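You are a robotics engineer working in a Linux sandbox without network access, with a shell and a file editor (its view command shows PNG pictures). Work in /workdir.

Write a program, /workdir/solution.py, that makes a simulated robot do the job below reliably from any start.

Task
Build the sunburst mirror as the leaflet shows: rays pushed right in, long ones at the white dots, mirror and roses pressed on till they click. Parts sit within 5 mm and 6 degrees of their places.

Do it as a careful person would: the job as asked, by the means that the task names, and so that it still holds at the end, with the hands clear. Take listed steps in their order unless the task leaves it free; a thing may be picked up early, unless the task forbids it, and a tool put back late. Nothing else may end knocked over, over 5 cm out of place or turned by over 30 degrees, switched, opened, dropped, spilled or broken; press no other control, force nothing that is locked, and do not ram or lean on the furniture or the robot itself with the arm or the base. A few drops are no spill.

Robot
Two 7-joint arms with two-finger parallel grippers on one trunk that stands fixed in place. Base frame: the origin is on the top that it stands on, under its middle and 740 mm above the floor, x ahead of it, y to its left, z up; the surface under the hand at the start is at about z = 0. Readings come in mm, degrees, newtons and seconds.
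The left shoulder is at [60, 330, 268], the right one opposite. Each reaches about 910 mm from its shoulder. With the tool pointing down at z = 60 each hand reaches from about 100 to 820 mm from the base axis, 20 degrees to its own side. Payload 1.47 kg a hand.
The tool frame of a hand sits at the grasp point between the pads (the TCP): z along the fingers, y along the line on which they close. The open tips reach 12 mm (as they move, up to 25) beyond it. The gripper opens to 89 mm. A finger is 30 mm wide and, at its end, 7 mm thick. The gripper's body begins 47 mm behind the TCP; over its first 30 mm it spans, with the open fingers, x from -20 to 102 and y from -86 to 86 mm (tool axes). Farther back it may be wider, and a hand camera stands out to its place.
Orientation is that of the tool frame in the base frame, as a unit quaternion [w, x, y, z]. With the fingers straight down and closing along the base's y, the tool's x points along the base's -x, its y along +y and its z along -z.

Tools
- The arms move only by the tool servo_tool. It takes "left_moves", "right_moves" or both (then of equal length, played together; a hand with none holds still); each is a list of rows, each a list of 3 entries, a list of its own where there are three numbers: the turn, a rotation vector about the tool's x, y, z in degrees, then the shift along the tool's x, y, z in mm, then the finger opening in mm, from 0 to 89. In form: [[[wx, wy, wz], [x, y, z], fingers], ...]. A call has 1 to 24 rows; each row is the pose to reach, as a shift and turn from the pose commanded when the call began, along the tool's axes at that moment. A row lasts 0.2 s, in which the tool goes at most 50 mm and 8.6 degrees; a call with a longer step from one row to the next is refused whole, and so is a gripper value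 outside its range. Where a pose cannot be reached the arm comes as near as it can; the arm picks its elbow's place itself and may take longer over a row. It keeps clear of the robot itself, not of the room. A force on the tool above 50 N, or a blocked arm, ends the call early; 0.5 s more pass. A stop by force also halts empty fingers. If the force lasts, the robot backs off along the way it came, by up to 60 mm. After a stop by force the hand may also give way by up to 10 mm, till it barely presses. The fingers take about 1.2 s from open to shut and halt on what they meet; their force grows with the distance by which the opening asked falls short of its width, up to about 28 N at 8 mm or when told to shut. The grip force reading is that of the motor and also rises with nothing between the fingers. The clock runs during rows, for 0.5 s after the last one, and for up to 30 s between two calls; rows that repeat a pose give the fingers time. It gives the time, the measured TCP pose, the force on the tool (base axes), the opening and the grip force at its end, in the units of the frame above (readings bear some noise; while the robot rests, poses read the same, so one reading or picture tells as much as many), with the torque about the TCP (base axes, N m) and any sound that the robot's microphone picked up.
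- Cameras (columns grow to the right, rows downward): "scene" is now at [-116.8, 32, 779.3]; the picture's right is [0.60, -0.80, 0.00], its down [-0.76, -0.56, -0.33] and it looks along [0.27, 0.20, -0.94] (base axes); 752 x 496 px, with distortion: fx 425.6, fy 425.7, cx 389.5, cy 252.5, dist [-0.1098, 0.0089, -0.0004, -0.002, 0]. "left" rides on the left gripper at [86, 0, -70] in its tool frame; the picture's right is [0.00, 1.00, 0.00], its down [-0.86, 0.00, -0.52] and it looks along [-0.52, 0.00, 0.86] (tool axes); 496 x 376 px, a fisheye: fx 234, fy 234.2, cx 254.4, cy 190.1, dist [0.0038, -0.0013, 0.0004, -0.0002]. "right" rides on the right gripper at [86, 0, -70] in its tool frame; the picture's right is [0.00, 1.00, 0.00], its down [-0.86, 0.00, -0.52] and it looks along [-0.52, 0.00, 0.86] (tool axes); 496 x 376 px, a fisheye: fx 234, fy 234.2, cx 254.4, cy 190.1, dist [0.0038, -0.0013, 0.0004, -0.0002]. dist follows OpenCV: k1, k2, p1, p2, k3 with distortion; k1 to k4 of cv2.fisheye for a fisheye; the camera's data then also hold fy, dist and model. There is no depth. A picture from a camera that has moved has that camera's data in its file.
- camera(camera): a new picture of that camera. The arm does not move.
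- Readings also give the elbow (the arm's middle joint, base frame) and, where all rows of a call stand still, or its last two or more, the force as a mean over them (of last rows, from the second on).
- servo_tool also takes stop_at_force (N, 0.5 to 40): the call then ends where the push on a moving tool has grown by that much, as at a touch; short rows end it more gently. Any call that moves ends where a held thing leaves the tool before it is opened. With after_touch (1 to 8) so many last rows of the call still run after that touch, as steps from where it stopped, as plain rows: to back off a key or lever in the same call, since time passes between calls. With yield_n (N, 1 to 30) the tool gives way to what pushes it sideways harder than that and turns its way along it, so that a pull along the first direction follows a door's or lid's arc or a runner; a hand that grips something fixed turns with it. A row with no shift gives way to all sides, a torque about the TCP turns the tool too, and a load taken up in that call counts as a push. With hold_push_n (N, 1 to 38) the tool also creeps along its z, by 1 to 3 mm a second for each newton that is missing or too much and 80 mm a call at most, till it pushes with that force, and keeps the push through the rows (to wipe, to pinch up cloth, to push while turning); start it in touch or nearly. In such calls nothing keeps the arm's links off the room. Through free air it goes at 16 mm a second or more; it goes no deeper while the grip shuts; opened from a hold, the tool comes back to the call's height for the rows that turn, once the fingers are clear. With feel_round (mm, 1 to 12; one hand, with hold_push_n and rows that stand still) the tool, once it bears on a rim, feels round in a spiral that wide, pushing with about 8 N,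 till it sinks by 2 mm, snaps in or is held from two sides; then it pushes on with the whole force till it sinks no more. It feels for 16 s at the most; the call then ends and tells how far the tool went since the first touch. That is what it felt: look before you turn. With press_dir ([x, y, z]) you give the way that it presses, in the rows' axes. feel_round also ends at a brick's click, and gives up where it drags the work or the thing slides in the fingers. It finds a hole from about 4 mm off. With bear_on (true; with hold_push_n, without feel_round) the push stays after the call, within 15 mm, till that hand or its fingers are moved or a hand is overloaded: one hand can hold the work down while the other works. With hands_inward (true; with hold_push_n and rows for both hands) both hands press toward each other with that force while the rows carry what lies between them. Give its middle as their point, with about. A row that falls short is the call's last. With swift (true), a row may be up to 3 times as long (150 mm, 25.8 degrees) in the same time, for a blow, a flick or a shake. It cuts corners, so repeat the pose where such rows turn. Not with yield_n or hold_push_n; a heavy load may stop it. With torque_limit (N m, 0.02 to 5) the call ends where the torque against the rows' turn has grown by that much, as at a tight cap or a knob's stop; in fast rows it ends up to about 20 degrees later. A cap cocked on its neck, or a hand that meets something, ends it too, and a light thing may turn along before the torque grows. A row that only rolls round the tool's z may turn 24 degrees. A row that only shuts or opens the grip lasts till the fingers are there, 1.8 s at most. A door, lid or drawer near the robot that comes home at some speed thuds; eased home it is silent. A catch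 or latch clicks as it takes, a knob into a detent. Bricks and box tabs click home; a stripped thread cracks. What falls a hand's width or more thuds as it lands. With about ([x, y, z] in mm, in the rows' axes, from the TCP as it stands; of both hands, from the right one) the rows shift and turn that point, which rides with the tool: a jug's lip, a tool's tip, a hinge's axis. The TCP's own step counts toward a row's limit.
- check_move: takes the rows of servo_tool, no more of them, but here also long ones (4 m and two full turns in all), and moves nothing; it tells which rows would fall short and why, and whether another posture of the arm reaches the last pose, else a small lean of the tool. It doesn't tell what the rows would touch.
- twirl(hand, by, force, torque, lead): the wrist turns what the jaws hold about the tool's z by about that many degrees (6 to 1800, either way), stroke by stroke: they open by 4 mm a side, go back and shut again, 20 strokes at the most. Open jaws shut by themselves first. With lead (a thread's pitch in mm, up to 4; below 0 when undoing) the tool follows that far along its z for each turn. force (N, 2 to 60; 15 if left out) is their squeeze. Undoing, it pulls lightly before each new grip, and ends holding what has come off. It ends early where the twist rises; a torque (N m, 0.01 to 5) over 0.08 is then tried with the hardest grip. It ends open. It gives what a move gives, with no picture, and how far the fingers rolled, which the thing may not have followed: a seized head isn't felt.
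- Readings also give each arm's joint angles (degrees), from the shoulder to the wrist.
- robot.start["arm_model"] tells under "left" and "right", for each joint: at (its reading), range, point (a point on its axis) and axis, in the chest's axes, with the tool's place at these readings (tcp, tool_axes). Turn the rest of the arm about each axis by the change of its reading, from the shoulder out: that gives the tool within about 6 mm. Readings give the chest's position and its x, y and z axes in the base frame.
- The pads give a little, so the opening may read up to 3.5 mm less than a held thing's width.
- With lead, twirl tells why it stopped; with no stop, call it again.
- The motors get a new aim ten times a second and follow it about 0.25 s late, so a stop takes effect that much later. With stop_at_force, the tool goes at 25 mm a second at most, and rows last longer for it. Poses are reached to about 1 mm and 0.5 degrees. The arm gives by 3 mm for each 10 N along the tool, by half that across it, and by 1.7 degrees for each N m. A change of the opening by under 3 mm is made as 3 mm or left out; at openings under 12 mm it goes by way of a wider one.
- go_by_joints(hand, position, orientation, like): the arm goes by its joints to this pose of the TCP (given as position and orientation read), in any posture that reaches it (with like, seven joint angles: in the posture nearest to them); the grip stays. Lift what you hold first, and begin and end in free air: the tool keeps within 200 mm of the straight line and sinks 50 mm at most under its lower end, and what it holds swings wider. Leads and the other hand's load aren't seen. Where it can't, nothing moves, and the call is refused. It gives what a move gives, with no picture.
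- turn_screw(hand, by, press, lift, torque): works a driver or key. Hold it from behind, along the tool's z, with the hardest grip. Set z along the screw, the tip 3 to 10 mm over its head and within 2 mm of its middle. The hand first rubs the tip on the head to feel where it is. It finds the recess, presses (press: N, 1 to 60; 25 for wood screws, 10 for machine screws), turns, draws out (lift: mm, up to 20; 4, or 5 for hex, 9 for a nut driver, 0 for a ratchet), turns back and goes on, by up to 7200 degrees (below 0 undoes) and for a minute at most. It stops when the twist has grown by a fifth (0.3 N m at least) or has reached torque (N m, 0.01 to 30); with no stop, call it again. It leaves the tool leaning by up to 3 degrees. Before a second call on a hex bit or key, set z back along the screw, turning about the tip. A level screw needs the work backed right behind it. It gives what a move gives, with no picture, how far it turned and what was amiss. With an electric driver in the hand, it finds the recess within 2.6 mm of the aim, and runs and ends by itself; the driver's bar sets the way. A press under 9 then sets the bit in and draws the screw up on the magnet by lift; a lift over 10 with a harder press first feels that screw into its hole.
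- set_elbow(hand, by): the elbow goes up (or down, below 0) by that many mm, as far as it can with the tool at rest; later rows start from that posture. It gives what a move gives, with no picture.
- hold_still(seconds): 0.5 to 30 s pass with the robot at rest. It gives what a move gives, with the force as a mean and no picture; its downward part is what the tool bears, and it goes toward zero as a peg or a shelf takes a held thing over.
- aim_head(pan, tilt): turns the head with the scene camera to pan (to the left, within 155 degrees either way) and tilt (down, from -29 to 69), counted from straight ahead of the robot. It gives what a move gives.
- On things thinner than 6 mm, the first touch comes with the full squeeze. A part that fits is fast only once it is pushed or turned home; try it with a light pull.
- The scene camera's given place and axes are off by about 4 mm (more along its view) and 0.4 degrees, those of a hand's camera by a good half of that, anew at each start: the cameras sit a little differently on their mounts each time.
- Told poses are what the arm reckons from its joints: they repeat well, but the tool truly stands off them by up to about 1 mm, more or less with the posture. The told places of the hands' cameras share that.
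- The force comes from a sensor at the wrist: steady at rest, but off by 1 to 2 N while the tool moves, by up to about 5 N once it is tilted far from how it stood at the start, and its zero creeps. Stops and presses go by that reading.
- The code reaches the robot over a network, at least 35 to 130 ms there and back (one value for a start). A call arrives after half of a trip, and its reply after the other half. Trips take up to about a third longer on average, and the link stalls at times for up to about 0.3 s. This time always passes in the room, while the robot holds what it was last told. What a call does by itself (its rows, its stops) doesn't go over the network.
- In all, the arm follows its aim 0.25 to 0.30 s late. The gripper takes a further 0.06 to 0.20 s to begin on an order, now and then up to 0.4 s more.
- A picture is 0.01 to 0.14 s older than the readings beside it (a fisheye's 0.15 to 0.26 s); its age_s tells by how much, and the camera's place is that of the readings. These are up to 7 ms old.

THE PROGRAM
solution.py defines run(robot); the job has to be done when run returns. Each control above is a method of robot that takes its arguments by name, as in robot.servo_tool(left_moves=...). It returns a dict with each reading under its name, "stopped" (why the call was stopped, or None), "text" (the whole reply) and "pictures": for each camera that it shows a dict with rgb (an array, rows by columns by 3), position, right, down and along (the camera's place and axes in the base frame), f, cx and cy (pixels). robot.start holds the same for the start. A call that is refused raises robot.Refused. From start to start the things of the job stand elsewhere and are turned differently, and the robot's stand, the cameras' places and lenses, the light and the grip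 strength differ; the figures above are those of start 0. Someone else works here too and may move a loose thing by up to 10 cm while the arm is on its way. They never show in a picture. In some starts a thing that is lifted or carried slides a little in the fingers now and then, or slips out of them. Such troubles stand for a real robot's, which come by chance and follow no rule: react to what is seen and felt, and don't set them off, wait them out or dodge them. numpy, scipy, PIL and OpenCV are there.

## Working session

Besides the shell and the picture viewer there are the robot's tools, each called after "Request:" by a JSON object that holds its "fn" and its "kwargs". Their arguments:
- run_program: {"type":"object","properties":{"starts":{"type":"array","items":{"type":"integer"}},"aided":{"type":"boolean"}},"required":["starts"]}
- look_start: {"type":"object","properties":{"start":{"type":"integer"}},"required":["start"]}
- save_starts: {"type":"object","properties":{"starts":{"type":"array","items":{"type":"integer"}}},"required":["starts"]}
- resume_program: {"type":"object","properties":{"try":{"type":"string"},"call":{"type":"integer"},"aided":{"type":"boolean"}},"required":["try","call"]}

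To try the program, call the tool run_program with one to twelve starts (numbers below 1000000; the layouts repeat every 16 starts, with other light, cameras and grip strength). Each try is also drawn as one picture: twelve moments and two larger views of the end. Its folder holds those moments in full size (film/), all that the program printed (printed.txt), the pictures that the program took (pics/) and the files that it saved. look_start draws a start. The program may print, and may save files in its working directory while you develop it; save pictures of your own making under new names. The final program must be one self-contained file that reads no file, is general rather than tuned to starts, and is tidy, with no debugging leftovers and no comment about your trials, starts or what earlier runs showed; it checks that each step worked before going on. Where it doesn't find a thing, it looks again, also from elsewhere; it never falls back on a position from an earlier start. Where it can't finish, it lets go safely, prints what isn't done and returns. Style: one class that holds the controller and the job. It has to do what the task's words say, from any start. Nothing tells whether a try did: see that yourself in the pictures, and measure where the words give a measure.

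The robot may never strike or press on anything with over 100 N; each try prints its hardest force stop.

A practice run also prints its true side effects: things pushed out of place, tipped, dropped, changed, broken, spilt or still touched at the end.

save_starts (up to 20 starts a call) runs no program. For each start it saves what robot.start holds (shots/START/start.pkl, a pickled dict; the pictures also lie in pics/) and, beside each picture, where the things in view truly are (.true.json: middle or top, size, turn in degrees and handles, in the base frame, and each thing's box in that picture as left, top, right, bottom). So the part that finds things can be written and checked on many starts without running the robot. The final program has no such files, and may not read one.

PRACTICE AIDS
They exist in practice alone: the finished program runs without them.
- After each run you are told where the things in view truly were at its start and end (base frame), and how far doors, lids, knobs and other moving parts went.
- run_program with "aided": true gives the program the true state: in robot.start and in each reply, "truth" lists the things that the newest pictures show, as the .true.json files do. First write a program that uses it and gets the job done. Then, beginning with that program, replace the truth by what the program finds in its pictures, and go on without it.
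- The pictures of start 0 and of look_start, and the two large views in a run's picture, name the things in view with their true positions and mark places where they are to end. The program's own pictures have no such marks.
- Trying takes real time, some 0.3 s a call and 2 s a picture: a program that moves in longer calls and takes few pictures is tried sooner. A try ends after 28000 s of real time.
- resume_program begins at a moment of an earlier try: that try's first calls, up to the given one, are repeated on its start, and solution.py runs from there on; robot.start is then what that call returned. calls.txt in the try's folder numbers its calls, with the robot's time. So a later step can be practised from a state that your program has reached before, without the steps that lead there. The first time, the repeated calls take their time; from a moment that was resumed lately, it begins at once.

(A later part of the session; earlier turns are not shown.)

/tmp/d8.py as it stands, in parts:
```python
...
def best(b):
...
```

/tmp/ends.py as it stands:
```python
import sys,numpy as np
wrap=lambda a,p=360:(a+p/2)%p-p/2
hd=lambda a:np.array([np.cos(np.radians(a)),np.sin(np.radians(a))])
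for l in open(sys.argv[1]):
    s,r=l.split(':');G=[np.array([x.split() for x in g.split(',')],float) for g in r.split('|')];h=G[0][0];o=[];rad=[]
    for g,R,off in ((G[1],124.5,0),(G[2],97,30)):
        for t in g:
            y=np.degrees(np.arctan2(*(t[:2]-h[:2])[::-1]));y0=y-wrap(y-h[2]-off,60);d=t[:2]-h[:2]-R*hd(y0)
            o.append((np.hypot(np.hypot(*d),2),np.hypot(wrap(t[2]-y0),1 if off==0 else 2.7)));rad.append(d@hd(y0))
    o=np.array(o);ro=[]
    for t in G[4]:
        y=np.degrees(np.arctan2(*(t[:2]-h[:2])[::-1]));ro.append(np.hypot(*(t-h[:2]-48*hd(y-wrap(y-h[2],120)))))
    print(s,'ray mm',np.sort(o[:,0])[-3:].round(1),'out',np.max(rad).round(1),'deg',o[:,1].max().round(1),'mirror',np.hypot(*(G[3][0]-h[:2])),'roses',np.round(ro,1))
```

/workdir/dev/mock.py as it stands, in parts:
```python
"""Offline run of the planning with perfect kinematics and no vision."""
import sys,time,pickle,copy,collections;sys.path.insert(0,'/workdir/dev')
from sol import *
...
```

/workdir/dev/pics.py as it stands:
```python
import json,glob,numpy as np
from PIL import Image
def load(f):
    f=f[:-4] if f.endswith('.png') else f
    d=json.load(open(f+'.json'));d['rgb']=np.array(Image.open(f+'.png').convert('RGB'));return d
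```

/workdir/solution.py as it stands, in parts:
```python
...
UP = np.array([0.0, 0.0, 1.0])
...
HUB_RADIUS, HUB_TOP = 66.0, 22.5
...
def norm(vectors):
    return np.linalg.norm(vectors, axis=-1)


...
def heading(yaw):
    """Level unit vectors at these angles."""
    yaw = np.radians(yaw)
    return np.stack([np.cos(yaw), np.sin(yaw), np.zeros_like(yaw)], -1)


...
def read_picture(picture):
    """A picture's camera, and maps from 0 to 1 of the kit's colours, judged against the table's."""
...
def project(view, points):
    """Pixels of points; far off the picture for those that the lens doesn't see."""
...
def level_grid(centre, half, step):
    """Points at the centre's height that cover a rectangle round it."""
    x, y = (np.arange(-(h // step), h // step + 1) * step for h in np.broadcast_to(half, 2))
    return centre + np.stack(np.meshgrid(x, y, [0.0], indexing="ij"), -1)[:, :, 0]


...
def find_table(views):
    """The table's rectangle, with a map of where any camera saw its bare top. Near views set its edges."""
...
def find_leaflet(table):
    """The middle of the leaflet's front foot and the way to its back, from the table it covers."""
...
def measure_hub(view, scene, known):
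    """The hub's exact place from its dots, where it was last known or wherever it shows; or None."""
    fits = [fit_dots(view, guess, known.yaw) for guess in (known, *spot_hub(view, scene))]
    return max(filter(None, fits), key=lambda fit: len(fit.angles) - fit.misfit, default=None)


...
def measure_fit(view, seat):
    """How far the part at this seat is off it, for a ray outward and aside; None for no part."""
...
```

```bash
cd /workdir && cat > /tmp/end038.txt <<'EOF'
76: 409 292 -33|512 223 -35,402 168 -93,296 235 -153,415 417 86,519 350 28,303 362 146|506 286 -5,452 205 -65,356 211 -123,312 297 177,364 379 117,461 374 58|409 292|365 270,411 341
77: 64 746 177|-7 643 -125,133 850 56,8 858 117,-61 753 177,120 635 -63,188 739 -3|-25 703 -155,68 844 88,-18 801 145,58 648 -94,144 692 -35,151 791 27|64 746|15 749,86 703
78: 128 738 81|107 614 -100,246 780 19,151 860 79,33 818 139,11 695 -160,226 659 -39|32 754 171,191 812 49,65 662 -131,163 647 -70,95 829 109,225 721 -11|128 738|166 707,82 721
79: 224 -793 -91|329 -858 -32,218 -917 -93,112 -851 -153,226 -665 89,333 -732 29,117 -727 149|177 -707 118,274 -709 60,126 -790 178,172 -876 -122,269 -878 -63,321 -795 -1|224 -793|222 -842,182 -767
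81: -66 -779 -100|30 -861 -40,-185 -820 -162,-88 -903 -100,-161 -698 139,52 -738 19,-44 -657 79|-100 -686 110,-3 -705 48,-162 -762 169,-128 -855 -129,-33 -871 -70,30 -796 -9|-66 -779|-104 -748,-20 -763
82: 371 311 149|479 245 -31,368 185 -92,260 250 -151,373 436 89,480 370 28,264 375 149|470 308 -2,419 224 -61,320 227 -122,274 311 -180,324 396 119,421 394 58|371 311|329 336,414 334
84: 21 783 109|-62 689 -131,103 876 48,-102 807 170,-19 902 108,62 664 -70,144 759 -11|-53 846 140,-73 751 -160,94 719 -41,113 813 17,40 878 79,1 688 -101|21 783|-12 746,69 773
87: -31 -728 79|-54 -850 -100,-6 -604 78,64 -809 -40,-124 -644 137,-150 -767 -162,89 -686 20|-95 -801 -131,-62 -633 106,33 -655 48,-127 -709 168,66 -745 -9,-1 -820 -72|-31 -728|5 -760,-78 -743
88: 43 719 -71|-41 624 -132,126 812 48,5 838 107,-80 746 167,81 600 -73,165 694 -12|-51 688 -162,63 814 77,-30 783 139,135 749 18,116 654 -42,22 622 -103|43 719|-5 729,75 756
91: -63 -804 125|10 -906 -54,62 -794 4,-8 -689 65,-134 -701 124,-187 -813 -176,-117 -916 -117|19 -748 34,-70 -707 94,-151 -762 154,-142 -859 -145,-53 -901 -84,25 -845 -25|-63 -804|-83 -848,-14 -800
EOF
python3 /tmp/ends.py /tmp/end038.txt
cat > /tmp/m6.py <<'EOF'
import sys,glob,json,numpy as np,cv2
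sys.path.insert(0,'/workdir');sys.path.insert(0,'/workdir/dev')
from solution import *
import pics
T=[]
for l in open('/tmp/end038.txt'):
    s,r=l.split(':');h=np.array(r.split('|')[0].split(),float);o={0:[],120:[],240:[]};best=None
    fs=sorted(glob.glob(f'/workdir/runs/038_start{s}/pics/*t.png'),key=lambda f:int(f.split('/')[-1].split('_')[0]))
    sc=Record(table=find_table([read_picture(pics.load(f)) for f in fs[2:10]]),racks={},tall=[]);sc.leaflet=find_leaflet(sc.table)
    for f in fs[-5:]:
        p=pics.load(f);v=read_picture(p);hub=measure_hub(v,sc,Record(kind='hub',at=np.array([*h[:2],0]),yaw=h[2]))
        if not hub or v.eye[2]<250: continue
        for a in o:
            m=measure_fit(v,Record(kind='rose',at=hub.at+48*heading(hub.yaw+a)+HUB_TOP*UP));o[a].append(np.hypot(*m) if m else 99)
        d=norm((v.eye-hub.at)[:2])
        if not best or d<best[0]: best=d,p,v,hub
    print(s,[round(float(np.median(x)),1) for x in o.values()])
    d,p,v,hub=best;px=project(v,level_grid(hub.at+15*UP,220,1.4)).astype(np.float32)
    im=cv2.remap(p['rgb'][...,::-1].copy(),px[...,0],px[...,1],cv2.INTER_CUBIC);cv2.putText(im,s,(4,22),0,.8,(0,255,255),2);T.append(im)
cv2.imwrite('/tmp/end038.png',np.vstack([np.hstack(T[:5]),np.hstack(T[5:])]))
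EOF
dev/py /tmp/m6.py; python3 - <<'EOF'
for s in (91,81,88):
    L=[l.split() for l in open(f'/workdir/runs/038_start{s}/calls.txt')]
    print(s,[(l[0],l[1]) for l in L if l[3]=='aim_head'][::3],[l for l in L if len(l)>4][:5])
EOF
cmp solution.py dev/solution_038.py && echo same
```

```text
76 ray mm [2.7 2.9 3.4] out 2.5 deg 3.4 mirror 0.0 roses [1.2 1.2]
77 ray mm [3.  3.4 4. ] out 1.8 deg 3.4 mirror 0.0 roses [1.2 0.3]
78 ray mm [3.1 3.7 4.2] out 1.7 deg 3.4 mirror 0.0 roses [1.1 1.2]
79 ray mm [4.1 4.3 4.4] out 3.5 deg 3.4 mirror 0.0 roses [1.5 1.5]
81 ray mm [2.8 2.9 3.2] out 2.0 deg 3.4 mirror 0.0 roses [1.2 1. ]
82 ray mm [3.  3.1 3.1] out 2.4 deg 2.9 mirror 0.0 roses [0.9 1.1]
84 ray mm [2.5 2.6 3.1] out 2.3 deg 3.4 mirror 0.0 roses [1.7 1.2]
87 ray mm [3.2 3.4 3.9] out 2.9 deg 4.0 mirror 0.0 roses [0.6 1.7]
88 ray mm [3.5 3.7 3.9] out 2.3 deg 3.4 mirror 0.0 roses [1.2 0.9]
91 ray mm [2.7 3.3 3.8] out 3.0 deg 2.9 mirror 0.0 roses [0.6 1.2]
76 [1.4, 2.8, 0.7]
77 [1.8, 2.7, 1.5]
78 [1.0, 1.8, 1.0]
79 [1.9, 2.9, 0.6]
81 [2.6, 1.6, 0.6]
82 [2.8, 3.1, 3.1]
84 [2.2, 1.7, 1.0]
87 [2.4, 2.4, 2.3]
88 [2.7, 1.2, 3.5]
91 [2.7, 2.9, 1.3]
91 [('24', '30.7'), ('497', '904.6')] []
81 [('24', '32.7'), ('124', '212.0'), ('589', '1100.6')] []
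88 [('24', '35.7'), ('485', '929.6'), ('753', '1409.7'), ('798', '1481.4')] []
same
```

View /tmp/end038.png

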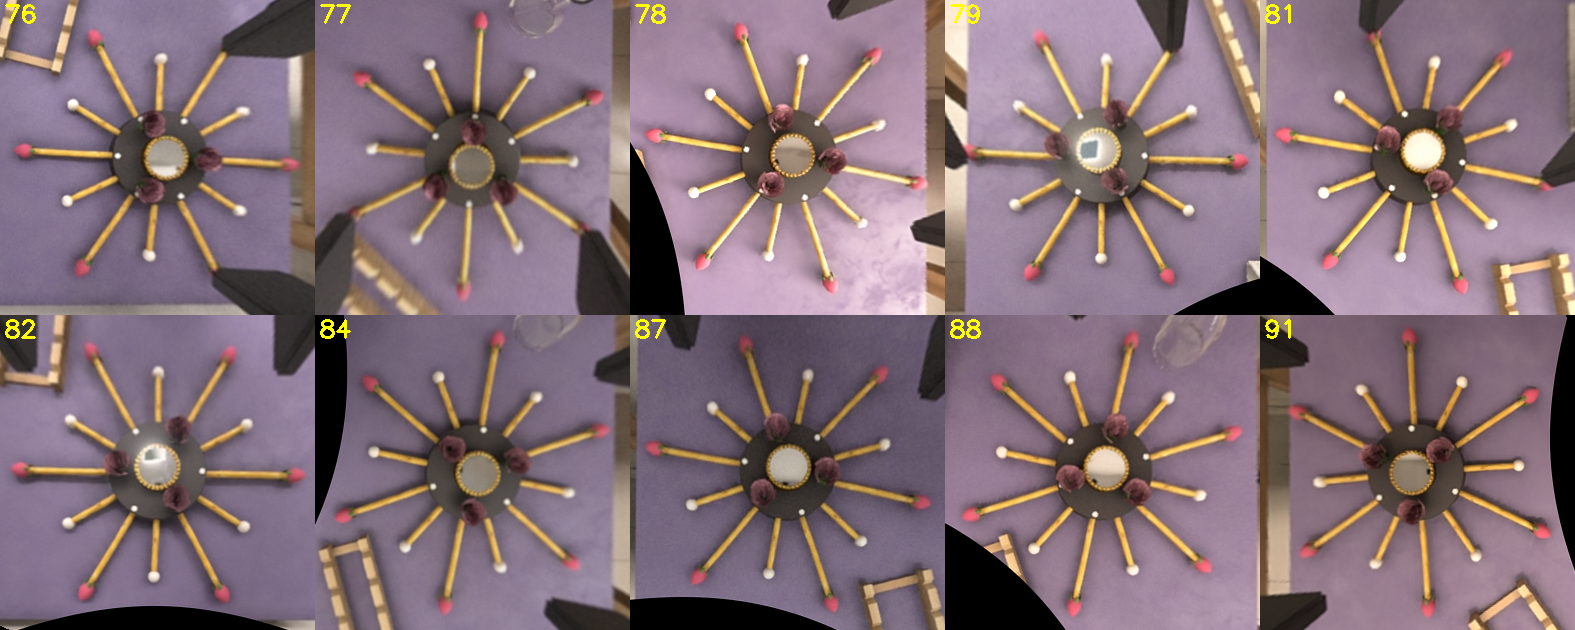

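```bash
cd /workdir && awk '$1>=440 && $1<=484' runs/038_start91/calls.txt | awk '{printf "%s:%s:%s ", $1,$2,substr($4,1,2)}'; echo; cat > /tmp/m7.py <<'EOF'
import glob,json,cv2,numpy as np
d='/workdir/runs/038_start91'
C=[int(l.split()[0]) for l in open(d+'/calls.txt') if l.split()[3]=='camera']
fs=sorted((f for f in glob.glob(d+'/pics/*.png') if '/000_' not in f),key=lambda f:int(f.split('/')[-1].split('_')[0]))
print(len(C),len(fs));T=[]
for c,f in [(c,f) for c,f in zip(C,fs) if c<=492 and 'right' in f][-8:]:
    im=cv2.resize(cv2.imread(f),(397,301));cv2.putText(im,str(c),(4,22),0,.8,(0,255,255),2);T.append(im);print(c,json.load(open(f[:-4]+'.json'))['position'])
cv2.imwrite('/tmp/f91.png',np.vstack([np.hstack(T[:4]),np.hstack(T[4:])]))
EOF
dev/py /tmp/m7.py; grep -n -i "open(\|pickle\|truth\|trial\|debug\|start [0-9]" solution.py; grep -n "^class \|print(" solution.py
```

```text
440:811.8:go 441:811.9:ca 442:813.3:se 443:815.5:se 444:816.3:se 445:817.7:se 446:819.4:se 447:823.5:go 448:824.7:go 449:825.9:go 450:828.1:go 451:830.4:go 452:830.4:ca 453:833.7:se 454:835.5:se 455:836.8:se 456:838.2:se 457:839.6:se 458:842.8:se 459:846.0:se 460:847.4:se 461:849.9:se 462:850.9:se 463:852.5:se 464:856.5:go 465:858.3:se 466:858.4:ca 467:860.4:se 468:861.7:go 469:862.8:go 470:864.3:go 471:866.8:go 472:867.7:go 473:869.6:go 474:872.0:go 475:875.1:go 476:877.8:go 477:880.4:go 478:880.4:ca 479:882.9:go 480:883.0:ca 481:884.7:go 482:884.8:ca 483:886.4:go 484:886.5:ca 
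136 136
413 [129.4, -189.2, 179.3]
423 [-24.7, -777.2, 187.3]
437 [-152.0, -865.9, 300.3]
441 [90.4, -191.8, 178.6]
452 [-64.2, -757.3, 186.9]
466 [-51.1, -913.6, 300.0]
489 [426.1, -141.7, 496.6]
491 [448.1, -470.3, 496.2]
1001:class SunburstBuilder:
2204:                print(f"Looking again: {trouble}.")
2221:            print(f"The arms are not parked: {trouble}.")
2223:        print(f"Not fitted: {', '.join(undone)}." if undone else "The sunburst mirror is built.")
```

View /tmp/f91.png

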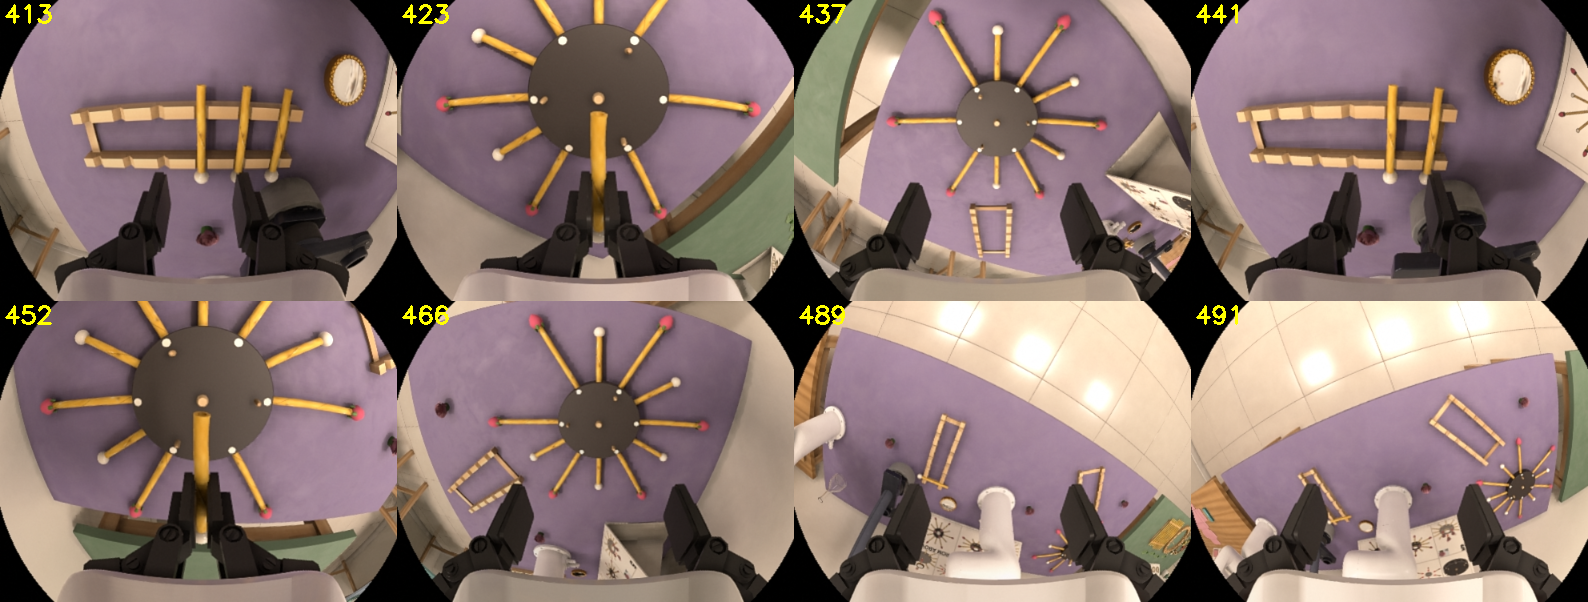

